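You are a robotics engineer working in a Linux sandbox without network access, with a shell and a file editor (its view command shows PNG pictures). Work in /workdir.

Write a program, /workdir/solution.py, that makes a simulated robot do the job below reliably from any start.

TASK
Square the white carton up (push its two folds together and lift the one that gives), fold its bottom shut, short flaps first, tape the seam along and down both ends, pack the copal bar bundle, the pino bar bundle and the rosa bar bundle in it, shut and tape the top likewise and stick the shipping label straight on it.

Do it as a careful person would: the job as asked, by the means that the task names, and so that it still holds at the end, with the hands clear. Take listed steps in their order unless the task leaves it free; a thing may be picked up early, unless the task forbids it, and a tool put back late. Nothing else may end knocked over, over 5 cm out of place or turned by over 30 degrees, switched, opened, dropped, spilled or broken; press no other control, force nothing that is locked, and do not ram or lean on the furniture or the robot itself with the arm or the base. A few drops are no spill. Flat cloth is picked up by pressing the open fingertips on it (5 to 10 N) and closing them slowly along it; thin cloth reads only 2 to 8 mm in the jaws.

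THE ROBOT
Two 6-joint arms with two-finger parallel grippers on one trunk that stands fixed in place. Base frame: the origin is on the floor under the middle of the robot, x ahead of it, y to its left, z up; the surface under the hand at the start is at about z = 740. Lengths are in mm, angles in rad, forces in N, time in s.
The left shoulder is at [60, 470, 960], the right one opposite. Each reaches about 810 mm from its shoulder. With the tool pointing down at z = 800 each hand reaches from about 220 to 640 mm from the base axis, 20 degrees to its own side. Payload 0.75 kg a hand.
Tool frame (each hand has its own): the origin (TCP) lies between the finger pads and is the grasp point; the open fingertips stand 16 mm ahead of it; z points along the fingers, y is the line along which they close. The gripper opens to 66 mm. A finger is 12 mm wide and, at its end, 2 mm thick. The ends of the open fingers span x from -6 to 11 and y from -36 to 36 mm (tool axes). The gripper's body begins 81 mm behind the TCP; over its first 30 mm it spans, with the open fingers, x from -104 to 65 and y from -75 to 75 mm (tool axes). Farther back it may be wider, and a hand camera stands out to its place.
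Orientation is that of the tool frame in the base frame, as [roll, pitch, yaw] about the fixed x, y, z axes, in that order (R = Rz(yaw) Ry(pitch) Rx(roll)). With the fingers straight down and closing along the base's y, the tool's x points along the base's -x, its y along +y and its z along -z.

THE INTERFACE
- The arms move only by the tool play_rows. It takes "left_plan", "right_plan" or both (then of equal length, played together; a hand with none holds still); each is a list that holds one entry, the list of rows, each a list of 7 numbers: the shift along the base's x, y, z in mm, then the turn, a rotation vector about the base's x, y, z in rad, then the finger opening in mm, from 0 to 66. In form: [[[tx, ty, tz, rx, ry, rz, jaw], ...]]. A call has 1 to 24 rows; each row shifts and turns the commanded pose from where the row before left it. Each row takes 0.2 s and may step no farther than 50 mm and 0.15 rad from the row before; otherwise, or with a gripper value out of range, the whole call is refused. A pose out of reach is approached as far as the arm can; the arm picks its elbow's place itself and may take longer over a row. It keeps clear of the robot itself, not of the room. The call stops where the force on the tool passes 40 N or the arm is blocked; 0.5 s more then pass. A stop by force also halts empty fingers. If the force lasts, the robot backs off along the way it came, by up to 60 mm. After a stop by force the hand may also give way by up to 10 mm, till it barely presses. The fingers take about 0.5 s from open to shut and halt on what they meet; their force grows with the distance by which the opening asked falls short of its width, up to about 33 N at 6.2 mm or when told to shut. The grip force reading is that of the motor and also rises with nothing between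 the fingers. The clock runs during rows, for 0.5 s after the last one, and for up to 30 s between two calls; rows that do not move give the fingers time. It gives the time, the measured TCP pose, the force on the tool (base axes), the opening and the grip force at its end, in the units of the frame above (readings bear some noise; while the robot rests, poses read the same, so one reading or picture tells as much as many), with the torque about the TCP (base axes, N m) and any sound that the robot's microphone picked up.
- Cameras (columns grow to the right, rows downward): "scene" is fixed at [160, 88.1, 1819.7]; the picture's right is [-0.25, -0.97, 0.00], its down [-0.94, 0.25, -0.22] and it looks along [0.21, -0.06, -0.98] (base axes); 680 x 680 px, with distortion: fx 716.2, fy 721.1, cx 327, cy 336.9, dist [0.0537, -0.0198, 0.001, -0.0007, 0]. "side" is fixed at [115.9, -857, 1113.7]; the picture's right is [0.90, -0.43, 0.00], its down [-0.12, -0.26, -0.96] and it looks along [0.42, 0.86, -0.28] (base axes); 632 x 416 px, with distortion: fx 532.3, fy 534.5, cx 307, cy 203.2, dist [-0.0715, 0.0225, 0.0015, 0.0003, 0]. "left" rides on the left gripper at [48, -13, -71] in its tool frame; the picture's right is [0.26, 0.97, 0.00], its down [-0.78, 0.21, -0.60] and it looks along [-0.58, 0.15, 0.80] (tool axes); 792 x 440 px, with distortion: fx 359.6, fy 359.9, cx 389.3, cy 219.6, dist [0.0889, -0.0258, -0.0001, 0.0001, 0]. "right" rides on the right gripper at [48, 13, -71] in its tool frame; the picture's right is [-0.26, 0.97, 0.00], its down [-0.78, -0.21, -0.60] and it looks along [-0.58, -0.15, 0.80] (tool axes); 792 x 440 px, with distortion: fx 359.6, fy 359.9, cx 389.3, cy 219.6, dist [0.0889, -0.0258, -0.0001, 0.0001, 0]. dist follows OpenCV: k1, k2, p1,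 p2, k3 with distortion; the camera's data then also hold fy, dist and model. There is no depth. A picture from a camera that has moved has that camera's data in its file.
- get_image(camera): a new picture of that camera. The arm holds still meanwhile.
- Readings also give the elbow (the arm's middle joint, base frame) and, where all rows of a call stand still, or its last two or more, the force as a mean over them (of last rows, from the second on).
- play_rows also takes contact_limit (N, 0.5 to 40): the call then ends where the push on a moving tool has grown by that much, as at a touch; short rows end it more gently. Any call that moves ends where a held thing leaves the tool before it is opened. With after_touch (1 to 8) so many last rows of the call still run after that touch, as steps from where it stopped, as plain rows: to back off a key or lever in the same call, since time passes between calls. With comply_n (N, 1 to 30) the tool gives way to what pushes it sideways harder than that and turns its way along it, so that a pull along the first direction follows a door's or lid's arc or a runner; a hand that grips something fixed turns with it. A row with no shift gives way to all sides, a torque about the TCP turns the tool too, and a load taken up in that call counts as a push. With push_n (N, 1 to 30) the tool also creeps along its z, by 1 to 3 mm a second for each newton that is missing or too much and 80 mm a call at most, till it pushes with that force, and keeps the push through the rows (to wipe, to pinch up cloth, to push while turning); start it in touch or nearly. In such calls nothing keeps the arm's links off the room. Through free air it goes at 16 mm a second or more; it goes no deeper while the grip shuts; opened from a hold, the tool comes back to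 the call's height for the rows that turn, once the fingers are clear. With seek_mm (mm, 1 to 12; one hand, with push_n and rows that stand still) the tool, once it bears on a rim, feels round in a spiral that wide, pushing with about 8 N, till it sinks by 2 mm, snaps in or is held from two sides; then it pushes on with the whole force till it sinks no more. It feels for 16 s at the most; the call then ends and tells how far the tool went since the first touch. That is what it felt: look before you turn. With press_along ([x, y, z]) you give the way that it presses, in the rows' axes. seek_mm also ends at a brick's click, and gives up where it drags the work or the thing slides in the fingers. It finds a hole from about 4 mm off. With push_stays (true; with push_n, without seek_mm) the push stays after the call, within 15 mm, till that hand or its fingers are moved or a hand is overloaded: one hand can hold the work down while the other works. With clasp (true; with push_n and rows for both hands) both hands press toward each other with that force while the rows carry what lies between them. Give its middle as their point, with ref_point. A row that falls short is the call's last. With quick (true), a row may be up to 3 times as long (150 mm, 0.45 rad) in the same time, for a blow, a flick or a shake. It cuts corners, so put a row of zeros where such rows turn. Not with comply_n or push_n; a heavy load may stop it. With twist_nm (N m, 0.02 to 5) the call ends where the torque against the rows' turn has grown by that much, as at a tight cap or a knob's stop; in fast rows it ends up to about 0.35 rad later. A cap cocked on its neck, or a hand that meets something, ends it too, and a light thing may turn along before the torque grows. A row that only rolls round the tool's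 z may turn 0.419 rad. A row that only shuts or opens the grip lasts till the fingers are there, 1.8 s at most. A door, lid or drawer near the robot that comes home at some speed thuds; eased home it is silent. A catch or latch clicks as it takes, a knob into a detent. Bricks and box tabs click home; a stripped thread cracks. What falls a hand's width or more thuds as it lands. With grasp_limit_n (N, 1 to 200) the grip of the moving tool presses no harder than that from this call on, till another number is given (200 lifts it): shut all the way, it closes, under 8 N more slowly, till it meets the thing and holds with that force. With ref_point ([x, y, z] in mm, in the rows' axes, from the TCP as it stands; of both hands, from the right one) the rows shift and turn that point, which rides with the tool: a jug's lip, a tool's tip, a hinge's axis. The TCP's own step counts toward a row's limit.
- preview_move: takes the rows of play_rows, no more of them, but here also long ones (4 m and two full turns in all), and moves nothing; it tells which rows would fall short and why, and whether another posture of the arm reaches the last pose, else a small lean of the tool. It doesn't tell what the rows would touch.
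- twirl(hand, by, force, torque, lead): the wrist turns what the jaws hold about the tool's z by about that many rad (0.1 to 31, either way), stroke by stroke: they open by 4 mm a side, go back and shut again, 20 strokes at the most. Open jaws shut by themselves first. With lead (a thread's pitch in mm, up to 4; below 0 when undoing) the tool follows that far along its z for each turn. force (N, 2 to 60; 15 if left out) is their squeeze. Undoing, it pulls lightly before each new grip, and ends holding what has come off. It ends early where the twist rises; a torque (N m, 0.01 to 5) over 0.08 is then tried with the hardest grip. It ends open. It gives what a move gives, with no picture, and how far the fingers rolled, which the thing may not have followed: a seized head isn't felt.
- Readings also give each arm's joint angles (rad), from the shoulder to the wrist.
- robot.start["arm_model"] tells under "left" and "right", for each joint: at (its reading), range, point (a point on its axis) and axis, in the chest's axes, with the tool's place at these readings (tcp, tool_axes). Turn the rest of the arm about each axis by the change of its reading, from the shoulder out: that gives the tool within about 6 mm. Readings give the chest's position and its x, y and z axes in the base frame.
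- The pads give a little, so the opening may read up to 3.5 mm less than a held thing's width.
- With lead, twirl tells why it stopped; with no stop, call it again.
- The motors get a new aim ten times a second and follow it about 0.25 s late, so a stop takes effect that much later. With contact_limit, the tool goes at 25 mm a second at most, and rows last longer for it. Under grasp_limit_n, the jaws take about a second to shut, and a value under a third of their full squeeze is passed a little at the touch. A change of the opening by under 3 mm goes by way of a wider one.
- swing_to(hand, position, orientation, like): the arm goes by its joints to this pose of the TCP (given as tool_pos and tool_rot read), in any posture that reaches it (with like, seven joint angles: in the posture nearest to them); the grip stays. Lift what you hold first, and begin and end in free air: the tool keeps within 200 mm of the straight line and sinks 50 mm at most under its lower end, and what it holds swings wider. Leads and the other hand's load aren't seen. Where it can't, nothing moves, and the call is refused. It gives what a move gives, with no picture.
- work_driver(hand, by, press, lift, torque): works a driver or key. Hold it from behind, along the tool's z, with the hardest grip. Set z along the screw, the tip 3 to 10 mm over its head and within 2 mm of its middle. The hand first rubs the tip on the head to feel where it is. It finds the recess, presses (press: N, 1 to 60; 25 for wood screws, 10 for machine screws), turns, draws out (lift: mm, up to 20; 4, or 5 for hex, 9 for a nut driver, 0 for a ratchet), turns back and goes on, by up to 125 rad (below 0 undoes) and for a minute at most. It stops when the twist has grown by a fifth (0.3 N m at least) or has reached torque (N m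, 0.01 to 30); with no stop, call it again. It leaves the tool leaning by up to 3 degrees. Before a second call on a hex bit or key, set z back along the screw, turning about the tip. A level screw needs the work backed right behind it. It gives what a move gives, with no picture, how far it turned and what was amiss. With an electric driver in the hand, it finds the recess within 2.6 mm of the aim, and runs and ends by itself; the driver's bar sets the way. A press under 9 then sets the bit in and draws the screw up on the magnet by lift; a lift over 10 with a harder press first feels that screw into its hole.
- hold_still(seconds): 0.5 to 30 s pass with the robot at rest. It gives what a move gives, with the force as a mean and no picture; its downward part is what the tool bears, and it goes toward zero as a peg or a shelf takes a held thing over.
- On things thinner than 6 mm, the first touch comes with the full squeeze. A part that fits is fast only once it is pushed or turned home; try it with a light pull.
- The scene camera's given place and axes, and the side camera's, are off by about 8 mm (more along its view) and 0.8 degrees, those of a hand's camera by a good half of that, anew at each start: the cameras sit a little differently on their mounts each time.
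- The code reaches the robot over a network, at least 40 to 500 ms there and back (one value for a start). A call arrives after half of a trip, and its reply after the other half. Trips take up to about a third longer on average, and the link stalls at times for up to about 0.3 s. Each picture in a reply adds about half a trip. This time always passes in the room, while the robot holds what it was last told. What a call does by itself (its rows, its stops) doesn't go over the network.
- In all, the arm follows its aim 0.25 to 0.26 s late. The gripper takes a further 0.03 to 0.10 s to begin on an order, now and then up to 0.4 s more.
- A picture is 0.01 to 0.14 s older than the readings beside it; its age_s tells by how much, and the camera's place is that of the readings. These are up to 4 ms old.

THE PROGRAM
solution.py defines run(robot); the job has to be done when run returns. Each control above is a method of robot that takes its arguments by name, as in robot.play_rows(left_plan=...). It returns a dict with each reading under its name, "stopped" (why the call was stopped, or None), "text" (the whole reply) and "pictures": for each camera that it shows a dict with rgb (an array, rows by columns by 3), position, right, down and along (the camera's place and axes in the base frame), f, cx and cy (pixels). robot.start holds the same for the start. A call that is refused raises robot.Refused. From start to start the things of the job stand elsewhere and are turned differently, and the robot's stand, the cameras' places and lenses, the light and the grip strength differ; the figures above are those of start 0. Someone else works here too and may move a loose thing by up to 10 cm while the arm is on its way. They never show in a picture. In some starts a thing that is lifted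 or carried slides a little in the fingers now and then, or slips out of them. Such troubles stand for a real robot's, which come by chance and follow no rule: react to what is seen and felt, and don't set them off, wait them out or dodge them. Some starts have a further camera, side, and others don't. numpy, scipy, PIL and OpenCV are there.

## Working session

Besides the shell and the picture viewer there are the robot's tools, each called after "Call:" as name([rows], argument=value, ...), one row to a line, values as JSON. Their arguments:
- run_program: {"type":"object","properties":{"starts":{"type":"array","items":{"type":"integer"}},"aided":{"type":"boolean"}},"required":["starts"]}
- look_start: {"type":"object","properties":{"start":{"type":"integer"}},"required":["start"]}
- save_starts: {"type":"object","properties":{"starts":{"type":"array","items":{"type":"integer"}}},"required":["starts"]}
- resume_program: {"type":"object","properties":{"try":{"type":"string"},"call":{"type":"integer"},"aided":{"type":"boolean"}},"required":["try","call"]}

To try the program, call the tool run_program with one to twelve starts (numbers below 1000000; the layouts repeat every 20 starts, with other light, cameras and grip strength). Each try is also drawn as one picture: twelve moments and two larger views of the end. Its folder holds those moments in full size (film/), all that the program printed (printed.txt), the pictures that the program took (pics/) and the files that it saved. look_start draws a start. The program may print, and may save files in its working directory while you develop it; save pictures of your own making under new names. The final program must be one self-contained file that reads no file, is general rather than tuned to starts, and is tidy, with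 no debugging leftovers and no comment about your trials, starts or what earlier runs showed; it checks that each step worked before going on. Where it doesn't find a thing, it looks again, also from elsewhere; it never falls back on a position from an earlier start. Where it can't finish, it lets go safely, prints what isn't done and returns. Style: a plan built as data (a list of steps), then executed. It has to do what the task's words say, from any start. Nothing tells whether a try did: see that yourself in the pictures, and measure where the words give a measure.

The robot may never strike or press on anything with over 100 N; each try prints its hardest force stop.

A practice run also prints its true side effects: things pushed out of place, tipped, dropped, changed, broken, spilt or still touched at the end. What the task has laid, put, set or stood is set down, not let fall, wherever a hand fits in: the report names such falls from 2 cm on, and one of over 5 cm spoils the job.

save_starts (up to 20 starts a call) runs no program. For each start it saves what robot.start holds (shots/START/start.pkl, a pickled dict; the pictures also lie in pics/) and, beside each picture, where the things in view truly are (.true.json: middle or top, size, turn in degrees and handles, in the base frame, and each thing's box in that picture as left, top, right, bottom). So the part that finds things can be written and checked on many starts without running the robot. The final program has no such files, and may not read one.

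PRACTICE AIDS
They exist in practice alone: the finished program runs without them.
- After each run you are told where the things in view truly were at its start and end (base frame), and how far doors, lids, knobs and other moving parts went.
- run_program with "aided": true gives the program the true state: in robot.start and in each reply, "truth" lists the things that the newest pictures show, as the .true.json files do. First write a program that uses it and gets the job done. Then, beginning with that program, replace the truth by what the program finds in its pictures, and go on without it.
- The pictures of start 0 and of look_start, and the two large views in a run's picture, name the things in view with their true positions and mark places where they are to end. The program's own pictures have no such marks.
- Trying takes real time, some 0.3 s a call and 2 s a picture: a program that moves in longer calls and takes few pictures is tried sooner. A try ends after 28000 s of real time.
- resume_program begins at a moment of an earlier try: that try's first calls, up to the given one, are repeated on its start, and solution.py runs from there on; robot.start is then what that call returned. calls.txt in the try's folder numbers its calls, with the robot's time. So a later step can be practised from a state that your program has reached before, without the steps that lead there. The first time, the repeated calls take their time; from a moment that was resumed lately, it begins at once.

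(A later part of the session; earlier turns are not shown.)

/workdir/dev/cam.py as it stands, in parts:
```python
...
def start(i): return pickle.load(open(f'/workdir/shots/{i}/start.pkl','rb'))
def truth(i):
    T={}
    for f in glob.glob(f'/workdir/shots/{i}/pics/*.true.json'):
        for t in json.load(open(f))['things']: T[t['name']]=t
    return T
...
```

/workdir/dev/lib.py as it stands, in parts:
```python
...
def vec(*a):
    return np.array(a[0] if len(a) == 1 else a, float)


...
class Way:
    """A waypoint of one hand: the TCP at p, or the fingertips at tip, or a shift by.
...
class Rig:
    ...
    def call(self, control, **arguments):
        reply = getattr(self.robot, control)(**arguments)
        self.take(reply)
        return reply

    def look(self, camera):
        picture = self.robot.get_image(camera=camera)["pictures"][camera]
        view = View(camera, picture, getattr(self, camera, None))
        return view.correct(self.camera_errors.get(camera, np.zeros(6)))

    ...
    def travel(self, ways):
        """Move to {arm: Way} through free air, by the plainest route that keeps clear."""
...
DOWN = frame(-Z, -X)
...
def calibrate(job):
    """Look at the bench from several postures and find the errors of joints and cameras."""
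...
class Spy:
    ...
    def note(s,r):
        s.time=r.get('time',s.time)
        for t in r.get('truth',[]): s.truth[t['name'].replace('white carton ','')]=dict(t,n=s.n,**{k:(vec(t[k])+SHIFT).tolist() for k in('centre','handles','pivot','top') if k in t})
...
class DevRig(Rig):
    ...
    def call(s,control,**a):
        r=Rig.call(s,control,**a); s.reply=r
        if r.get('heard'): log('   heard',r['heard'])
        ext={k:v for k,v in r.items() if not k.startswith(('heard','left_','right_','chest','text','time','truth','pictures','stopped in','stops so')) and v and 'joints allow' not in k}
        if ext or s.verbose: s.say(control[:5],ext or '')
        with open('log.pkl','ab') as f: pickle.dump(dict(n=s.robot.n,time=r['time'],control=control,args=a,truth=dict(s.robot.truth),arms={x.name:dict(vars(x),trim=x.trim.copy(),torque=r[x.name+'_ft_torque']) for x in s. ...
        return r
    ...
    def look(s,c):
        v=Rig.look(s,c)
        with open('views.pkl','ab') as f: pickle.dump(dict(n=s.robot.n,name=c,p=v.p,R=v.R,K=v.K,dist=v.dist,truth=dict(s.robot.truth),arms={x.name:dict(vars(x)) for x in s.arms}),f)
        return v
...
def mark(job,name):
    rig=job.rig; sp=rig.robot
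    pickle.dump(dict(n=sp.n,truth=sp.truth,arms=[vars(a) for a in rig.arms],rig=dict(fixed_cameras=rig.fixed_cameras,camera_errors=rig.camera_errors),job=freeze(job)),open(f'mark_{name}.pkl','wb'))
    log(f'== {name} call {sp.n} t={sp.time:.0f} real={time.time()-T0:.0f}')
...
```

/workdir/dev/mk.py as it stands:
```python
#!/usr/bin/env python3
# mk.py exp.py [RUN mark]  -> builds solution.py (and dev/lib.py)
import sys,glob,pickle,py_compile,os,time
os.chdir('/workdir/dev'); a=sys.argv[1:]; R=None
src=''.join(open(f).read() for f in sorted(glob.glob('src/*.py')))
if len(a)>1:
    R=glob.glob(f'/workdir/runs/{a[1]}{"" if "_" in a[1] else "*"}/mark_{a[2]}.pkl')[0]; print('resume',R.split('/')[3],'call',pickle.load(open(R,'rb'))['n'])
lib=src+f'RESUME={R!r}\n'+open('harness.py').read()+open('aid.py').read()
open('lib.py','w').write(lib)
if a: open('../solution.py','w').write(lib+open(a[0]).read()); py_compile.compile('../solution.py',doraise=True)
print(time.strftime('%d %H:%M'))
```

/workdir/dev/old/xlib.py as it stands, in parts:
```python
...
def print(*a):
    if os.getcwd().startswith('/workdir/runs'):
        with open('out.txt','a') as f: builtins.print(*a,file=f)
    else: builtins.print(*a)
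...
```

```bash
cd /workdir/dev; for f in e20.py e21.py e23.py e47.py e50.py e51.py e57.py dry.py o show.py vw.py loc.py cam.py; do echo "#### $f"; cat $f; done; ls ../runs | tail -30; ls ../shots | head -30; df -h /workdir
```

```text
#### e20.py
def experiment(job,g,L,R):
    calibrate(job); log([a.offsets*1000 for a in g.arms],{k:v*[1,1,1,1e3,1e3,1e3] for k,v in g.camera_errors.items()}); mark(job,'cal')
    c=g.robot.truth['white carton']; u=heading(c['yaw']); v=np.cross(Z,u); o=vec(*c['centre'][:2],TABLE)
    g.verbose=True
    for tilt,spots in ((40,(-40,170)),(15,(-80,150))):
        P={a:o+u*s+Z*10 for a,s in zip(g.arms,spots)}; Q={a:frame(-Z*cos(tilt)+a.side*u*sin(tilt),-v) for a in g.arms}
        g.travel({a:Way(tip=P[a]+Z*150,R=Q[a],jaw=0) for a in g.arms})
        g.go({a:[Way(tip=P[a]+Z*25)] for a in g.arms}); g.settle(L,R)
        for d in ((20,0,0),(0,-15,0),(0,0,8),(-20,0,0),(0,15,-8),(0,0,-20),(0,0,-10),(0,0,-10),(0,0,-10),(0,0,15),(0,0,25)):
            g.go({a:[Way(by=vec(d)),Way()] for a in g.arms},speed=60)
#### e21.py
def experiment(job,g,L,R):
    for a,P,z in ((R,vec(440,-370,TABLE),-Z*cos(25)+X*sin(25)),(L,vec(420,330,TABLE),-Z*cos(35)-Y*sin(35)),(L,vec(225,20,TABLE),-Z*cos(25)-X*sin(25))):
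        Q=frame(z,-X)
        g.travel({a:Way(tip=P+Z*130,R=Q,jaw=0)}); g.go({a:[Way(tip=P+Z*12)]})
        for h in np.arange(5,-8,-1.5):
            g.go({a:[Way(tip=P+Z*h)]},speed=15)
            if a.force[2]>12: break
        g.verbose=True; r=unit((P-a.shoulder)*[1,1,0]); t=np.cross(Z,r)
        for d in (-Z,-Z+t*5,-Z+t*10,-Z-t*5,-Z-t*10,-Z,-Z+r*2,-Z-r*2,-Z*2.5,Z*10):
            try: g.go({a:[Way(tip=P+Z*h+d),Way()]},speed=30)
            except Trouble: pass
        g.verbose=False; g.go({a:[Way(by=Z*130)]})
    g.travel({L:Way(vec(350,200,950),DOWN)})
    o,u,v=true_flat(g); g.carton(); P=o+u*65+Z*12
    g.travel({R:Way(tip=P+Z*100,R=frame(-Z,-v),jaw=66)}); g.go({R:[Way(tip=P+Z*10)]}); g.verbose=True
    g.go({R:[Way(tip=P-Z*5),Way()]},speed=30); g.carton()
    g.go({R:[Way(tip=P-Z*5+[-40,-20,0],R=turn(Z,-20)@frame(-Z,-v)),Way()]},speed=60); g.carton()
    g.go({R:[Way(tip=P-Z*5+[-20,-30,0],R=turn(Z,-2)@frame(-Z,-v)),Way()]},speed=60); g.carton()
    g.go({R:[Way(by=Z*80)]}); g.carton(); mark(job,'flat')
#### e23.py
def experiment(job,g,L,R):
    o,u,v=true_flat(g); o=o-v*15
    QL,QR=leaning(u,33,-v),leaning(-u,25,-v); A=o-u*107; C=o+u*237
    g.travel({L:Way(tip=A-u*7+Z*90,R=QL,jaw=0),R:Way(tip=C+u*7+Z*90,R=QR,jaw=0)})
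    g.go({L:[Way(tip=A-u*7+Z*16),Way(by=-Z*12,rows=3)],R:[Way(tip=C+u*7+Z*16),Way(by=-Z*12)]})
    A[2],C[2]=g.feel_down([L,R]); g.carton(L,R); C[2]+=5.5
    g.go({L:[Way(tip=A-u*7+Z*.7),Way(tip=A+u*2+Z*.7),stay()],R:[Way(tip=C+u*7),Way(tip=C-u*2)]},speed=15); g.carton(L,R)
    g.go({L:[Way(tip=A,push=u*24-Z*5,rows=5)],R:[Way(tip=C,push=-u*24)]},speed=25); g.carton(L,R)
    arc=lambda a,fu,fz:Way(tip=C+u*130*(cos(a)-1)+Z*130*(sin(a)-sin(2)),push=-u*fu-Z*fz)
    g.go({R:[arc(10,24,-2),stay()]},speed=25); g.carton(R)
    g.go({R:[arc(20,14,-2),arc(32,10,-2)],L:[Way(push=u*14-Z*5),Way(push=u*10-Z*5)]},speed=40); assert g.carton(L,R)>15
    g.go({R:[arc(45,9,0),arc(60,8,2),arc(72,7,6),arc(84,5,14)],L:[Way(push=u*f-Z*4) for f in(9,8,6,2)]},speed=50); g.carton(R)
    g.go({L:[Way(by=Z*35-u*12),Way(by=Z*130-u*110)]}); g.carton(R)
    g.go({R:[arc(98,3,14),arc(110,1,13),arc(122,0,12),arc(134,0,11),stay()]},speed=50); g.carton(R)
    g.call('hold_still',seconds=8)
    g.go({R:[arc(120,0,8),arc(105,0,5),arc(97,0,0),Way(by=u*8+Z*25)]},speed=60); assert g.carton()>80; mark(job,'square')
    o,u,v=true_flat(g); P=o-v*18+Z*108
    QL,QR=leaning(u,72,-Z),leaning(-u,80,-Z)
    g.travel({L:Way(tip=P-u*135+Z*70,R=QL,jaw=0),R:Way(tip=P+u*135+Z*70,R=QR,jaw=36)})
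    g.go({L:[Way(tip=P-u*122)],R:[Way(tip=P+u*122)]})
    def both(P,a,f=7):
        return Way(tip=P-u*110,push=u*f),Way(tip=P+u*110,R=turn(u,-a)@leaning(-u,90-10*cos(a),-Z),push=-u*f)
    def run2(ws,**k): g.go(dict(zip((L,R),zip(*ws))),**k); g.carton(L,R)
    run2([both(P,0,0),both(P,0),both(P,0)],speed=30)
    run2([both(P+Z*25,0),both(P+Z*55,15)],speed=60)
    run2([both(P+Z*h+v*a*0.65,a) for h,a in((75,30),(85,45),(80,60),(65,75),(40,90))],speed=90)
    P=P+v*58.5+Z*23
    run2([both(P,90),both(P,90,0)],speed=30)
    g.go({L:[Way(by=-u*20),Way(by=Z*130-u*80)],R:[Way(by=u*20),Way(by=Z*160+u*30)]}); g.carton(); assert true_box(g)[2][2]<-0.9; mark(job,'stand')
    g.look('scene'); o,u,v=true_stand(g); log(o,u)
    grip=lambda o,u,h:dict(tip=o-np.cross(Z,u)*66.8+Z*h,R=frame(-Z,-u))
    g.travel({R:Way(**grip(o,u,290),jaw=36)})
    g.go({R:[Way(**grip(o,u,146)),stay(3,jaw=0)]},speed=120); g.carton(R)
    o2,u2=vec(365,-170,TABLE),heading(-22)
    g.go({R:[Way(by=Z*12),Way(**grip(o2,u2,158)),Way(**grip(o2,u2,146),rows=3),stay(3,jaw=30)]},speed=100); g.carton(R)
    g.go({R:[Way(by=Z*110)]}); g.look('scene'); o,u,v=true_stand(g); log(o,u); mark(job,'placed')
    for d in (u,-u):
        H=o+d*106.8+Z*157; Q=frame(-Z,-v); F=lambda s,h:Way(tip=H-d*s+Z*h,R=Q,jaw=0)
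        g.go({R:[F(-20,95),F(-13,58)]})
        for s,h in((8,40),(30,18),(38,3),(38,60),(38,3),(28,-22),(36,3),(36,70)):
            g.go({R:[F(s,h),stay()]},speed=45); g.carton(R)
    g.look('scene'); g.carton(); mark(job,'short')
#### e47.py
def experiment(job,g,L,R):
    assume(375,-140,-37,-90); x_tape(g,job,163); mark(job,'back')
    x_pinch(g,R,-50,vec(106.8,90,-44),[vec(0,sin(e),cos(e)) for e in(34,40,28)],-90,[(378,-102,w) for w in(-65,)],hold=True,jaw=28)
    assume(378,-102,-65,-180); g.travel({R:Way(*parked(R))}); mark(job,'side')
    x_pinch(g,L,-50,vec(-106.8,86,-10),[vec(0,-cos(e),sin(e)) for e in(45,52,35)],-90,[(350,-105,w) for w in(-60,-50,-70)])
    assume(350,-105,-60,90); mark(job,'up'); x_spread(g); g.travel({R:Way(*parked(R))})
    for name,side in(('copal',-1),('pino',1),('rosa',0)): x_pack(g,name,side)
    g.carton(); g.look('left'); mark(job,'packed')
#### e50.py
def experiment(job,g,L,R):
    g.go({L:[Way(by=Z*70)],R:[Way(by=Z*90)]}); assume(375,-140,-37,-90)
    x_try(g,(33,-1,0),(43,1,50),10,106,(342,-105,-66)); assume(342,-105,-66,-90)
    off=x_flip(g,[(342,-105,w) for w in(0,-15,15,-30)]); assume(345,-103,-79,90)
    x_shift(g,L,vec(-60,-66.8,145),X,(345,-90,-62),{R:off}); assume(345,-90,-62,90); mark(job,'up')
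    x_spread(g); g.travel({R:Way(*parked(R))}); mark(job,'spread')
    for name,side in(('copal',-1),('pino',1),('rosa',0)): x_pack(g,name,side)
    g.carton(); g.look('left'); g.travel({L:Way(vec(330,200,1000),DOWN)}); mark(job,'packed')
    x_shift(g,R,vec(103,0,140),Y,(385,-145,-44),lift=0); assume(385,-145,-44,90)
    x_short(g,98); mark(job,'short2'); x_long(g,98,t0=-65); mark(job,'long2'); x_tape(g,job,100); g.go({L:[Way(by=Z*30),Way(by=Z*60+Y*100)]}); mark(job,'taped')
    g.travel({L:Way(vec(330,200,950),DOWN)}); x_label_pick(g); x_label_put(g,1)
#### e51.py
def experiment(job,g,L,R):
    assume(345,-90,-62,90)
    x_spread(g); mark(job,'spread')
    x_shift(g,R,vec(101,0,140),Y,(365,-170,-62),lift=0); assume(365,-170,-62,90); x_pack(g,'copal',-1,(347,-100,-62)); assume(347,-100,-62,90)
    for name,side in(('pino',1),('rosa',0)):
        try: x_pack(g,name,side)
        except Trouble: L.cargo=L.cargo[:0]; g.call('hold_still',seconds=1); x_pack(g,name,side)
    g.carton(); g.look('left'); g.travel({L:Way(vec(330,200,1000),DOWN)}); mark(job,'packed')
    x_shift(g,R,vec(101,0,140),Y,(385,-145,-44),lift=0); assume(385,-145,-44,90)
    x_short(g,98); mark(job,'short2'); x_long(g,98,t0=-65); mark(job,'long2'); x_tape(g,job,100); g.go({L:[Way(by=Z*30),Way(by=Z*60+Y*100)]}); mark(job,'taped')
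    g.travel({L:Way(vec(330,200,950),DOWN)}); x_label_pick(g); x_label_put(g,1)
#### e57.py
def experiment(job,g,L,R):
    g.go({L:[Way(by=Z*70)],R:[Way(by=Z*90)]}); assume(375,-140,-37,-90)
    x_label_pick(g); x_label_put(g,1,163)
#### dry.py
# dry.py [START]: kinematic dry run of solution.py
import sys,os; sys.path.insert(0,'/workdir'); sys.path.insert(0,'/workdir/dev')
import solution as S, cam, numpy as np
os.makedirs('/tmp/dry',exist_ok=True); os.chdir('/tmp/dry'); os.system('rm -f *.pkl')
class Fake:
    class Refused(Exception): pass
    def __init__(s,a=0):
        s.start=cam.start(int(a)); s.start['truth']=list(cam.truth(int(a)).values()); s.r={k:v for k,v in s.start.items() if k not in('truth','arm_model')}; s.r['stopped']=None
    def out(s,t):
        for a in JOB.rig.arms:
            p,R=a.fk(a.ik(*a.goal)-a.offsets); s.r[a.name+'_tool_pos']=p; s.r[a.name+'_tool_rot']=S.Rotation.from_matrix(R).as_euler('xyz'); s.r[a.name+'_gripper_width']=a.jaw
        s.r['time']+=t; return dict(s.r)
    def play_rows(s,**k): return s.out(len((k.get('left_plan') or k['right_plan'])[0])*.2+.8)
    def swing_to(s,**k): return s.out(3)
    def hold_still(s,seconds): return s.out(seconds+.3)
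    def get_image(s,camera): return {'pictures':{camera:s.start['pictures'].get(camera,s.start['pictures']['scene'])}}
S.gun_fix=lambda g:None; S.fit_errors=lambda v,a:({},0); S.DevRig.carton=S.DevRig.thing=lambda *a,**k:90
if '-v' not in sys.argv: S.DevRig.say=lambda *a,**k:None
import traceback
def play(s,paths,**k):
    for arm,path in paths.items():
        sl=[arm.slack(p,R) for p,R,*_ in path]; i=np.argmin(sl)
        if sl[i]<5: print('SLACK',round(sl[i]),arm.name,path[i][0],np.round(arm.ik(*path[i][:2]),2).tolist(),[f.line[:90] for f in traceback.extract_stack() if f.name not in('go','travel','play','settle')][-1])
    old=S.Arm.slack; S.Arm.slack=lambda *a:1; S.Rig.play(s,paths,**k); S.Arm.slack=old
S.DevRig.play=play
if os.environ.get('ST'):
    x,y,a=map(float,os.environ['ST'].split(',')); S.true_stand=lambda g:(S.vec(x,y,740),S.heading(a),S.heading(a+90))
def setbox(x,y,a,r):
    u=S.heading(a); S.true_box=lambda g:(S.vec(x,y,800),u,S.turn(u,r)@S.heading(a+90)); S.true_stand=lambda g:(S.vec(x,y,740),u,S.heading(a+90))
S.assume=setbox
JOB=S.dev_job(Fake(*[a for a in sys.argv[1:] if a!='-v'])); S.experiment(JOB,JOB.rig,JOB.rig.left,JOB.rig.right); print('time',round(JOB.rig.robot.time))
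#### o
#!/bin/bash
date +%H:%M; for f in /workdir/runs/$1*/out.txt; do echo "--- $(basename $(dirname $f))"; sed 's/  */ /g; s/\[ /[/g; s/None/-/g; s/, /,/g; s/play_ //' $f | cut -c1-${2:-220}; done
#### show.py
import sys
from cam import *
# show.py run cols scale [filters...]
run=glob.glob(f'/workdir/runs/{sys.argv[1]}*')[0]; cols=int(sys.argv[2]); sc=float(sys.argv[3]); flt=sys.argv[4:]
fs=[f for f in sorted(glob.glob(run+'/pics/*.png')) if '/000_' not in f and (not flt or any(x in f.split('/')[-1] for x in flt))]
if flt and flt[0]=='film': fs=sorted(glob.glob(run+'/film/*.png'))
ims=[]
for f in fs:
    im=cv2.resize(np.array(Image.open(f).convert('RGB')),None,fx=sc,fy=sc,interpolation=cv2.INTER_AREA if sc<1 else cv2.INTER_CUBIC)
    im=(255*(im/255.)**0.8).astype(np.uint8)
    cv2.putText(im,f.split('/')[-1][:-4],(4,16),0,0.5,(255,255,0),1); ims.append(im)
grid(ims,cols,'/workdir/v/a.jpg'); print(len(ims))
#### vw.py
from lib import *
from cam import grid
from PIL import Image
def views(run):
    """calibrated Views of a run, with .truth"""
    d=glob.glob(f'/workdir/runs/{run}*')[0]; rec=readlog(os.path.basename(d),'views.pkl'); fs=sorted(glob.glob(d+'/pics/*.png'),key=lambda f:int(os.path.basename(f).split('_')[0]))[-len(rec):]; out=[]
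    for r,f in zip(rec,fs):
        assert r['name'] in f,(r['name'],f)
        v=View.__new__(View); v.__dict__.update(r); v.rgb=np.array(Image.open(f).convert('RGB')); v.file=f; v.arm=None
        if v.name in r['arms']: v.arm=Arm.__new__(Arm); v.arm.__dict__.update(r['arms'][v.name])
        out.append(v)
    return out
def plane(v,o,a,b,ra,rb,s=1):
    A,B=np.meshgrid(np.arange(*ra,s),np.arange(rb[1],rb[0],-s)); uv=v.project(o+A[...,None]*a+B[...,None]*b).astype(np.float32)
    return cv2.remap(v.rgb,uv[...,0],uv[...,1],cv2.INTER_CUBIC)
def crop(v,P,r,k):
    x,y=I(v.project(P)); im=np.pad(v.rgb,((r,r),(r,r),(0,0)))[max(y,0):max(y,0)+2*r,max(x,0):max(x,0)+2*r]; return cv2.resize(im,None,fx=k,fy=k,interpolation=cv2.INTER_CUBIC)
def out(ims,cols,gamma=.75): grid([(255*(i/255.)**gamma).astype(np.uint8) for i in ims],cols,'/workdir/v/a.jpg')
#### loc.py
from vw import *
import sys
def calviews(run):
    V=views(run); m=pickle.load(open(glob.glob(f'/workdir/runs/{run}*/mark_cal.pkl')[0],'rb')); out=[]
    for v in V:
        if v.n>m['n']: continue
        e=m['rig']['camera_errors'][v.name]
        if v.arm:
            p,R=v.arm.fk(v.arm.read+v.arm.offsets); v.mount=R.T@(v.p-p),R.T@v.R; v.read=v.arm.read; v.arm.offsets=m['arms'][v.name=='right']['offsets']
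        else: v.mount=v.p,v.R
        out.append(v.correct(e))
    return out,m
def match(a,b):
    s=a[1]@b[1].T; best=s.argmax(1); s2,s1=np.partition(s,-2,axis=1)[:,-2:].T
    k=np.flatnonzero((1-s1<.6*(1-s2))&(s.argmax(0)[best]==np.arange(len(best)))); return k,best[k]
def pointmap(V):
    F=[features(v) for v in V]; M=[{} for v in V]
    for i,j in itertools.combinations(range(len(V)),2):
        if not(F[i] and F[j]): continue
        a,b=match(F[i],F[j]); ra,rb=F[i][0][a]@V[i].R.T,F[j][0][b]@V[j].R.T; n=np.cross(ra,rb); d=V[j].p-V[i].p; nn=(n*n).sum(1)
        ta=(np.cross(d,rb)*n).sum(1)/nn; tb=(np.cross(d,ra)*n).sum(1)/nn; A=V[i].p+ra*ta[:,None]; B=V[j].p+rb*tb[:,None]
        for k in np.flatnonzero((norm(A-B)<1.5)&(nn>.1)&(ta>50)&(tb>50)):
            M[i].setdefault(a[k],[]).append((A[k]+B[k])/2); M[j].setdefault(b[k],[]).append((A[k]+B[k])/2)
    return [(vec([np.median(m[k],0) for k in m]),f[1][list(m)]) for m,f in zip(M,F) if len(m)>5]
def locate(v,M):
    f=features(v); P=[];B=[]
    for m in M:
        a,b=match(f,m); P+=list(m[0][b]); B+=list(f[0][a])
    P,B=vec(P),vec(B)
    if len(P)<10: return None
    res=lambda x:(unit((P-v.p-x[:3])@(spin(x[3:]/1000)@v.R))-B)
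    k=norm(res(np.zeros(6)))<.1; P,B=P[k],B[k]
    if len(P)<10: return None
    x=np.zeros(6)
    for s in(.01,.002): x=least_squares(lambda x:res(x).ravel(),x,loss='cauchy',f_scale=s).x
    return x,(norm(res(x))<.004).sum()
if __name__=='__main__':
    V,m=calviews(sys.argv[1]); print([I(a['offsets']*1000) for a in m['arms']],{k:np.r_[e[:3],e[3:]*1000] for k,e in m['rig']['camera_errors'].items()}); M=pointmap(V)
    for v in V+[v for r in sys.argv[2:] for v in views(r) if v.arm]:
        r=locate(v,M)
        if r: x=r[0]; print(v.file[14:],x,r[1],'tip err',x[:3]+np.cross(x[3:]/1000,v.arm.tip-v.p) if v.arm else '')
#### cam.py
import numpy as np, cv2, json, pickle, glob
from PIL import Image
def project(p, P):
    P=np.asarray(P,float)
    d=P-np.asarray(p['position'])
    z=d@np.asarray(p['along']); x=d@np.asarray(p['right'])/z; y=d@np.asarray(p['down'])/z
    k1,k2,p1,p2,k3=p.get('dist',[0]*5)
    r2=x*x+y*y; r2=np.minimum(r2,2.5); s=1+k1*r2+k2*r2*r2+k3*r2**3
    xd=x*s+2*p1*x*y+p2*(r2+2*x*x); yd=y*s+p1*(r2+2*y*y)+2*p2*x*y
    uv=np.stack([p['cx']+p['f']*xd,p['cy']+p.get('fy',p['f'])*yd],-1)
    uv[z<1]=-1e4
    return uv
def ray(p,uv):
    uv=np.asarray(uv,float).reshape(-1,1,2)
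    K=np.array([[p['f'],0,p['cx']],[0,p.get('fy',p['f']),p['cy']],[0,0,1]])
    n=cv2.undistortPoints(uv,K,np.asarray(p.get('dist',[0]*5),float)).reshape(-1,2)
    return n[:,:1]*np.asarray(p['right'])+n[:,1:]*np.asarray(p['down'])+np.asarray(p['along'])
def hit(p,uv,z):
    d=ray(p,uv); o=np.asarray(p['position'])
    return o+d*((z-o[2])/d[:,2:])
def ortho(p,z=740,x=(120,800),y=(-700,500),s=1):
    xs=np.arange(x[1],x[0],-s); ys=np.arange(y[1],y[0],-s)
    P=np.stack(np.broadcast_arrays(xs[:,None],ys[None,:],z),-1)
    uv=project(p,P).astype(np.float32)
    return cv2.remap(p['rgb'],uv[...,0],uv[...,1],cv2.INTER_CUBIC)
def load(f):
    p=json.load(open(f[:-4]+'.json')); p['rgb']=np.array(Image.open(f).convert('RGB')); return p
def start(i): return pickle.load(open(f'/workdir/shots/{i}/start.pkl','rb'))
def truth(i):
    T={}
    for f in glob.glob(f'/workdir/shots/{i}/pics/*.true.json'):
        for t in json.load(open(f))['things']: T[t['name']]=t
    return T
def grid(ims,cols,out,q=88):
    h=max(i.shape[0] for i in ims); w=max(i.shape[1] for i in ims)
    rows=(len(ims)+cols-1)//cols
    W=np.zeros((rows*h,cols*w,3),np.uint8)
    for k,i in enumerate(ims):
        if i.ndim==2: i=np.stack([i]*3,-1)
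        W[(k//cols)*h:(k//cols)*h+i.shape[0],(k%cols)*w:(k%cols)*w+i.shape[1]]=i
    Image.fromarray(W).save(out,quality=q)
028_start4
029_start4
030_start4
031_start4
032_start4
033_start4
034_start4
035_start4
036_start4
037_start4
038_start4
039_start4
040_start4
041_start4
042_start4
043_start4
044_start4
045_start4
046_start4
047_start4
048_start4
049_start4
050_start4
051_start4
052_start4
053_start4
054_start4
055_start4
056_start4
057_start4
0
1
10
11
12
13
14
15
16
17
18
19
2
3
4
5
6
7
8
9
Filesystem      Size  Used Avail Use% Mounted on
/dev/vda        252G  2.0G   80G   3% /
```

View /workdir/start0/pics/000_scene.png

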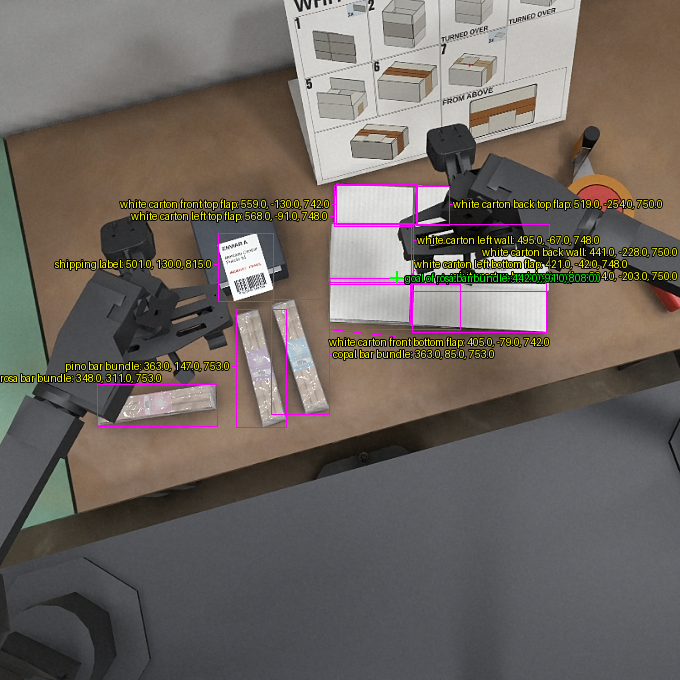

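```bash
cd /workdir/dev; cat > e58.py <<'EOF'
def experiment(job,g,L,R):
    global SHIFT
    SHIFT=vec(0,0,0); g.robot.truth={}; g.robot.note(g.robot.start)
    calibrate(job); mark(job,'cal')
    for pl,pr in (((330,420,1060),(330,-480,1060)),((400,150,1080),(400,-250,1080))):
        g.travel({L:Way(vec(pl),DOWN,66),R:Way(vec(pr),DOWN,66)}); g.call('hold_still',seconds=.5); g.look('left'); g.look('right')
    mark(job,'end')
EOF
python3 - <<'EOF'
import sys; sys.path.insert(0,'/workdir/dev')
from cam import *
T=truth(4)
for k,t in T.items(): print(k,{a:b for a,b in t.items() if a not in('name','box')})
print(start(4).keys())
EOF
```

```text
white carton {'centre': [377.0, -93.0, 742.0], 'size': [210.0, 96.0, 4.0], 'yaw': -88.0, 'tilt': 0, 'foot_top_z': [740.0, 743.0]}
copal bar bundle {'centre': [352.0, 61.0, 753.0], 'size': [34.0, 175.0, 25.0], 'yaw': -81.0, 'tilt': 0, 'foot_top_z': [740.0, 765.0]}
white carton inside {'top': [335.0, -95.0, 808.0], 'size': [198.0, 118.0], 'yaw': -88.0}
pino bar bundle {'centre': [299.0, 151.0, 753.0], 'size': [34.0, 175.0, 25.0], 'yaw': -110.0, 'tilt': 0, 'foot_top_z': [740.0, 765.0]}
rosa bar bundle {'centre': [296.0, 290.0, 753.0], 'size': [34.0, 175.0, 25.0], 'yaw': 119.0, 'tilt': 0, 'foot_top_z': [740.0, 765.0]}
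shipping label {'centre': [471.0, 183.0, 815.0], 'size': [60.0, 90.0, 0.0], 'yaw': -72.0, 'tilt': 0, 'foot_top_z': [814.0, 816.0]}
label feeder {'centre': [507.0, 195.0, 777.0], 'size': [120.0, 118.0, 75.0], 'yaw': -72.0, 'tilt': 0, 'foot_top_z': [740.0, 815.0]}
white carton left bottom flap {'centre': [298.0, -56.0, 748.0], 'handles': [[274.0, -78.0, 749.0]], 'moves': 'turns', 'axis': [0.04, -1.0, 0.03], 'pivot': [331.0, -55.0, 748.0], 'now': 0.0, 'shut_open': [90.0, 0.0]}
white carton front bottom flap {'centre': [296.0, -96.0, 742.0], 'handles': [[270.0, -64.0, 742.0]], 'moves': 'turns', 'axis': [-0.04, 1.0, 0.0], 'pivot': [329.0, -95.0, 742.0], 'now': 0.0, 'shut_open': [90.0, 0.0]}
white carton left wall {'centre': [376.0, -53.0, 748.0], 'moves': 'turns', 'axis': [-1.0, -0.04, 0.0], 'pivot': [378.0, -118.0, 748.0], 'now': 2.0, 'shut_open': [90.0, 0.0]}
white carton left top flap {'centre': [453.0, -50.0, 748.0], 'handles': [[478.0, -49.0, 748.0]], 'moves': 'turns', 'axis': [-0.04, 1.0, -0.03], 'pivot': [420.0, -51.0, 748.0], 'now': 0.0, 'shut_open': [90.0, 0.0]}
white carton back bottom flap {'centre': [302.0, -226.0, 750.0], 'handles': [[278.0, -261.0, 750.0]], 'moves': 'turns', 'axis': [0.04, -1.0, 0.0], 'pivot': [335.0, -225.0, 750.0], 'now': 0.0, 'shut_open': [90.0, 0.0]}
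white carton front top flap {'centre': [459.0, -90.0, 742.0], 'handles': [[483.0, -89.0, 742.0]], 'moves': 'turns', 'axis': [0.04, -1.0, 0.0], 'pivot': [425.0, -91.0, 742.0], 'now': 0.0, 'shut_open': [90.0, 0.0]}
white carton back wall {'centre': [383.0, -223.0, 750.0], 'moves': 'turns', 'axis': [-1.0, -0.04, 0.0], 'pivot': [387.0, -328.0, 748.0], 'now': 178.0, 'shut_open': [90.0, 0.0]}
white carton right bottom flap {'centre': [307.0, -266.0, 744.0], 'handles': [[282.0, -247.0, 743.0]], 'moves': 'turns', 'axis': [-0.04, 1.0, -0.03], 'pivot': [340.0, -265.0, 744.0], 'now': -0.0, 'shut_open': [90.0, 0.0]}
white carton right wall {'centre': [384.0, -263.0, 744.0], 'moves': 'turns', 'axis': [-1.0, -0.04, 0.0], 'pivot': [382.0, -198.0, 743.0], 'now': 2.0, 'shut_open': [90.0, 0.0]}
dict_keys(['stopped', 'text', 'time', 'left_tool_pos', 'left_tool_rot', 'left_wrist_force', 'left_ft_torque', 'left_gripper_width', 'left_grip_force', 'left_joint angles', 'left_elbow', 'right_tool_pos', 'right_tool_rot', 'right_wrist_force', 'right_ft_torque', 'right_gripper_width', 'right_grip_force', 'right_joint angles', 'right_elbow', 'chest position', 'chest axes', 'pictures', 'arm_model'])
```

```bash
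cd /workdir/dev; cat > e58.py <<'EOF'
def experiment(job,g,L,R):
    global SHIFT
    SHIFT=vec(0,0,0); g.robot.truth={}; g.robot.note(g.robot.start)
    calibrate(job); mark(job,'cal'); g.look('left'); g.look('right')
    g.travel({L:Way(vec(300,170,1040),DOWN,66),R:Way(vec(300,-220,1040),DOWN,66)}); g.call('hold_still',seconds=.5); g.look('left'); g.look('right')
    mark(job,'end')
EOF
./mk.py e58.py; python3 dry.py 4
```

```text
23 01:57
== cal call 31 t=52 real=0
== end call 37 t=56 real=0
time 56
```

Call:
run_program(starts=[20,21,22,23,24,25,26,27,28,29], aided=true)

```text
start 20: the program ran to its end; ended at 72 s after 37 calls; force stops 0; side effects: none; picture: runs/058_start20/film.png
truly, at the start (base frame, mm): white carton middle [482.0, -105.0, 742.0], turned -108.0 degrees; copal bar bundle middle [363.0, 85.0, 753.0], turned -87.0 degrees; white carton inside top [442.0, -92.0, 808.0], turned -108.0 degrees; pino bar bundle middle [363.0, 147.0, 753.0], turned -90.0 degrees; rosa bar bundle middle [348.0, 311.0, 753.0], turned 173.0 degrees; shipping label middle [501.0, 129.0, 815.0], turned -88.0 degrees; label feeder middle [539.0, 131.0, 777.0], turned -88.0 degrees; white carton front bottom flap middle [405.0, -79.0, 742.0], turned to 0.0 degrees (shut 90.0, open 0.0); white carton left bottom flap middle [421.0, -42.0, 748.0], turned to 0.0 degrees (shut 90.0, open 0.0); white carton back bottom flap middle [364.0, -203.0, 750.0], turned to 0.0 degrees (shut 90.0, open 0.0); white carton right bottom flap middle [355.0, -242.0, 744.0], turned to -0.0 degrees (shut 90.0, open 0.0); white carton left wall middle [495.0, -67.0, 748.0], turned to 2.0 degrees (shut 90.0, open 0.0); white carton back wall middle [441.0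, -228.0, 750.0], turned to 178.0 degrees (shut 90.0, open 0.0); white carton left top flap middle [568.0, -91.0, 748.0], turned to 0.0 degrees (shut 90.0, open 0.0); white carton front top flap middle [559.0, -130.0, 742.0], turned to 0.0 degrees (shut 90.0, open 0.0); white carton back top flap middle [519.0, -254.0, 750.0], turned to 0.0 degrees (shut 90.0, open 0.0)
truly, at the end (base frame, mm): white carton middle [482.0, -105.0, 742.0], turned -108.0 degrees; copal bar bundle middle [363.0, 85.0, 753.0], turned -87.0 degrees; white carton inside top [442.0, -92.0, 808.0], turned -108.0 degrees; pino bar bundle middle [363.0, 147.0, 753.0], turned -90.0 degrees; rosa bar bundle middle [348.0, 311.0, 753.0], turned 173.0 degrees; shipping label middle [501.0, 129.0, 815.0], turned -88.0 degrees; white carton back bottom flap middle [364.0, -203.0, 750.0], turned to 0.0 degrees (shut 90.0, open 0.0); white carton right bottom flap middle [355.0, -242.0, 744.0], turned to -0.0 degrees (shut 90.0, open 0.0); white carton back wall middle [441.0, -228.0, 750.0], turned to 178.0 degrees (shut 90.0, open 0.0); white carton front bottom flap middle [405.0, -79.0, 742.0], turned to 0.0 degrees (shut 90.0, open 0.0); label feeder middle [539.0, 131.0, 777.0], turned -88.0 degrees; white carton left bottom flap middle [421.0, -42.0, 748.0], turned to 0.0 degrees (shut 90.0, open 0.0); white carton back top flap middle [519.0, -254.0, 750.0], turned to 0.0 degrees (shut 90.0, open 0.0); red tape gun middle [424.0, -430.0, 769.0], turned 15.0 degrees; white carton left wall middle [495.0, -67.0, 748.0], turned to 2.0 degrees (shut 90.0, open 0.0); white carton front top flap middle [559.0, -130.0, 742.0], turned to 0.0 degrees (shut 90.0, open 0.0)
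truly, parts that move: white carton front bottom flap turns from 90 (shut) to 0 (open) degrees: 0 at the start, 0 to 0 on the way, 0 at the end; white carton left bottom flap turns from 90 (shut) to 0 (open) degrees: 0 at the start, 0 to 0 on the way, 0 at the end; white carton back bottom flap turns from 90 (shut) to 0 (open) degrees: 0 at the start, 0 to 0 on the way, 0 at the end; white carton right bottom flap turns from 90 (shut) to 0 (open) degrees: -0 at the start, -0 to -0 on the way, -0 at the end; white carton left wall turns from 90 (shut) to 0 (open) degrees: 2 at the start, 2 to 2 on the way, 2 at the end; white carton back wall turns from 90 (shut) to 0 (open) degrees: 178 at the start, 178 to 178 on the way, 178 at the end; white carton left top flap turns from 90 (shut) to 0 (open) degrees: 0 at the start, 0 to 0 on the way, 0 at the end; white carton front top flap turns from 90 (shut) to 0 (open) degrees: 0 at the start, 0 to 0 on the way, 0 at the end

start 21: the program ran to its end; ended at 60 s after 37 calls; force stops 0; side effects: none; picture: runs/058_start21/film.png
truly, at the start (base frame, mm): white carton middle [391.0, -100.0, 742.0], turned -114.0 degrees; copal bar bundle middle [405.0, 73.0, 753.0], turned -89.0 degrees; white carton inside top [352.0, -83.0, 808.0], turned -114.0 degrees; pino bar bundle middle [351.0, 158.0, 753.0], turned -96.0 degrees; rosa bar bundle middle [362.0, 300.0, 753.0], turned 138.0 degrees; shipping label middle [544.0, 186.0, 815.0], turned -104.0 degrees; white carton left bottom flap middle [336.0, -32.0, 748.0], turned to 0.0 degrees (shut 90.0, open 0.0); white carton front bottom flap middle [316.0, -67.0, 742.0], turned to 0.0 degrees (shut 90.0, open 0.0); white carton left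 wall middle [407.0, -64.0, 748.0], turned to 2.0 degrees (shut 90.0, open 0.0); white carton back bottom flap middle [264.0, -186.0, 750.0], turned to 0.0 degrees (shut 90.0, open 0.0); white carton back wall middle [338.0, -219.0, 750.0], turned to 178.0 degrees (shut 90.0, open 0.0); white carton left top flap middle [478.0, -95.0, 748.0], turned to 0.0 degrees (shut 90.0, open 0.0); white carton front top flap middle [465.0, -133.0, 742.0], turned to 0.0 degrees (shut 90.0, open 0.0); label feeder middle [581.0, 177.0, 777.0], turned -104.0 degrees; white carton right bottom flap middle [251.0, -225.0, 744.0], turned to -0.0 degrees (shut 90.0, open 0.0); white carton right wall middle [322.0, -256.0, 744.0], turned to 2.0 degrees (shut 90.0, open 0.0)
truly, at the end (base frame, mm): white carton middle [391.0, -100.0, 742.0], turned -114.0 degrees; copal bar bundle middle [405.0, 73.0, 753.0], turned -89.0 degrees; white carton inside top [352.0, -83.0, 808.0], turned -114.0 degrees; pino bar bundle middle [351.0, 158.0, 753.0], turned -96.0 degrees; rosa bar bundle middle [362.0, 300.0, 753.0], turned 138.0 degrees; shipping label middle [544.0, 186.0, 815.0], turned -104.0 degrees; white carton back wall middle [338.0, -219.0, 750.0], turned to 178.0 degrees (shut 90.0, open 0.0); white carton back bottom flap middle [264.0, -186.0, 750.0], turned to 0.0 degrees (shut 90.0, open 0.0); white carton right wall middle [322.0, -256.0, 744.0], turned to 2.0 degrees (shut 90.0, open 0.0); white carton right bottom flap middle [251.0, -225.0, 744.0], turned to -0.0 degrees (shut 90.0, open 0.0); white carton back top flap middle [412.0, -252.0, 750.0], turned to 0.0 degrees (shut 90.0, open 0.0); white carton right top flap middle [393.0, -287.0, 744.0], turned to -0.0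 degrees (shut 90.0, open 0.0); white carton front bottom flap middle [316.0, -67.0, 742.0], turned to 0.0 degrees (shut 90.0, open 0.0); white carton left wall middle [407.0, -64.0, 748.0], turned to 2.0 degrees (shut 90.0, open 0.0); white carton left bottom flap middle [336.0, -32.0, 748.0], turned to 0.0 degrees (shut 90.0, open 0.0); white carton front top flap middle [465.0, -133.0, 742.0], turned to 0.0 degrees (shut 90.0, open 0.0)
truly, parts that move: white carton left bottom flap turns from 90 (shut) to 0 (open) degrees: 0 at the start, 0 to 0 on the way, 0 at the end; white carton front bottom flap turns from 90 (shut) to 0 (open) degrees: 0 at the start, 0 to 0 on the way, 0 at the end; white carton left wall turns from 90 (shut) to 0 (open) degrees: 2 at the start, 2 to 2 on the way, 2 at the end; white carton back bottom flap turns from 90 (shut) to 0 (open) degrees: 0 at the start, 0 to 0 on the way, 0 at the end; white carton back wall turns from 90 (shut) to 0 (open) degrees: 178 at the start, 178 to 178 on the way, 178 at the end; white carton left top flap turns from 90 (shut) to 0 (open) degrees: 0 at the start, 0 to 0 on the way, 0 at the end; white carton front top flap turns from 90 (shut) to 0 (open) degrees: 0 at the start, 0 to 0 on the way, 0 at the end; white carton right bottom flap turns from 90 (shut) to 0 (open) degrees: -0 at the start, -0 to -0 on the way, -0 at the end

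start 22: the program ran to its end; ended at 66 s after 37 calls; force stops 0; side effects: none; picture: runs/058_start22/film.png
truly, at the start (base frame, mm): white carton middle [399.0, -104.0, 742.0], turned -87.0 degrees; copal bar bundle middle [290.0, 90.0, 753.0], turned -89.0 degrees; white carton inside top [357.0, -106.0, 808.0], turned -87.0 degrees; pino bar bundle middle [289.0, 142.0, 753.0], turned -90.0 degrees; rosa bar bundle middle [345.0, 267.0, 753.0], turned 101.0 degrees; shipping label middle [472.0, 112.0, 815.0], turned -87.0 degrees; white carton left bottom flap middle [319.0, -68.0, 748.0], turned to 0.0 degrees (shut 90.0, open 0.0); white carton front bottom flap middle [317.0, -108.0, 742.0], turned to 0.0 degrees (shut 90.0, open 0.0); label feeder middle [510.0, 113.0, 777.0], turned -87.0 degrees; white carton left wall middle [397.0, -64.0, 748.0], turned to 2.0 degrees (shut 90.0, open 0.0); white carton back bottom flap middle [323.0, -238.0, 750.0], turned to 0.0 degrees (shut 90.0, open 0.0); white carton back wall middle [405.0, -234.0, 750.0], turned to 178.0 degrees (shut 90.0, open 0.0); white carton right bottom flap middle [329.0, -278.0, 744.0], turned to -0.0 degrees (shut 90.0, open 0.0); white carton left top flap middle [474.0, -61.0, 748.0], turned to 0.0 degrees (shut 90.0, open 0.0); white carton front top flap middle [480.0, -101.0, 742.0], turned to 0.0 degrees (shut 90.0, open 0.0); white carton back top flap middle [486.0, -230.0, 750.0], turned to 0.0 degrees (shut 90.0, open 0.0)
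truly, at the end (base frame, mm): white carton middle [399.0, -104.0, 742.0], turned -87.0 degrees; copal bar bundle middle [290.0, 90.0, 753.0], turned -89.0 degrees; white carton inside top [357.0, -106.0, 808.0], turned -87.0 degrees; pino bar bundle middle [289.0, 142.0, 753.0], turned -90.0 degrees; rosa bar bundle middle [345.0, 267.0, 753.0], turned 101.0 degrees; shipping label middle [472.0, 112.0, 815.0], turned -87.0 degrees; white carton back bottom flap middle [323.0, -238.0, 750.0], turned to 0.0 degrees (shut 90.0, open 0.0); white carton right bottom flap middle [329.0, -278.0, 744.0], turned to -0.0 degrees (shut 90.0, open 0.0); white carton back wall middle [405.0, -234.0, 750.0], turned to 178.0 degrees (shut 90.0, open 0.0); white carton front bottom flap middle [317.0, -108.0, 742.0], turned to 0.0 degrees (shut 90.0, open 0.0); white carton left bottom flap middle [319.0, -68.0, 748.0], turned to 0.0 degrees (shut 90.0, open 0.0); white carton left wall middle [397.0, -64.0, 748.0], turned to 2.0 degrees (shut 90.0, open 0.0); label feeder middle [510.0, 113.0, 777.0], turned -87.0 degrees; white carton back top flap middle [486.0, -230.0, 750.0], turned to 0.0 degrees (shut 90.0, open 0.0); white carton front top flap middle [480.0, -101.0, 742.0], turned to 0.0 degrees (shut 90.0, open 0.0); white carton left top flap middle [474.0, -61.0, 748.0], turned to 0.0 degrees (shut 90.0, open 0.0)
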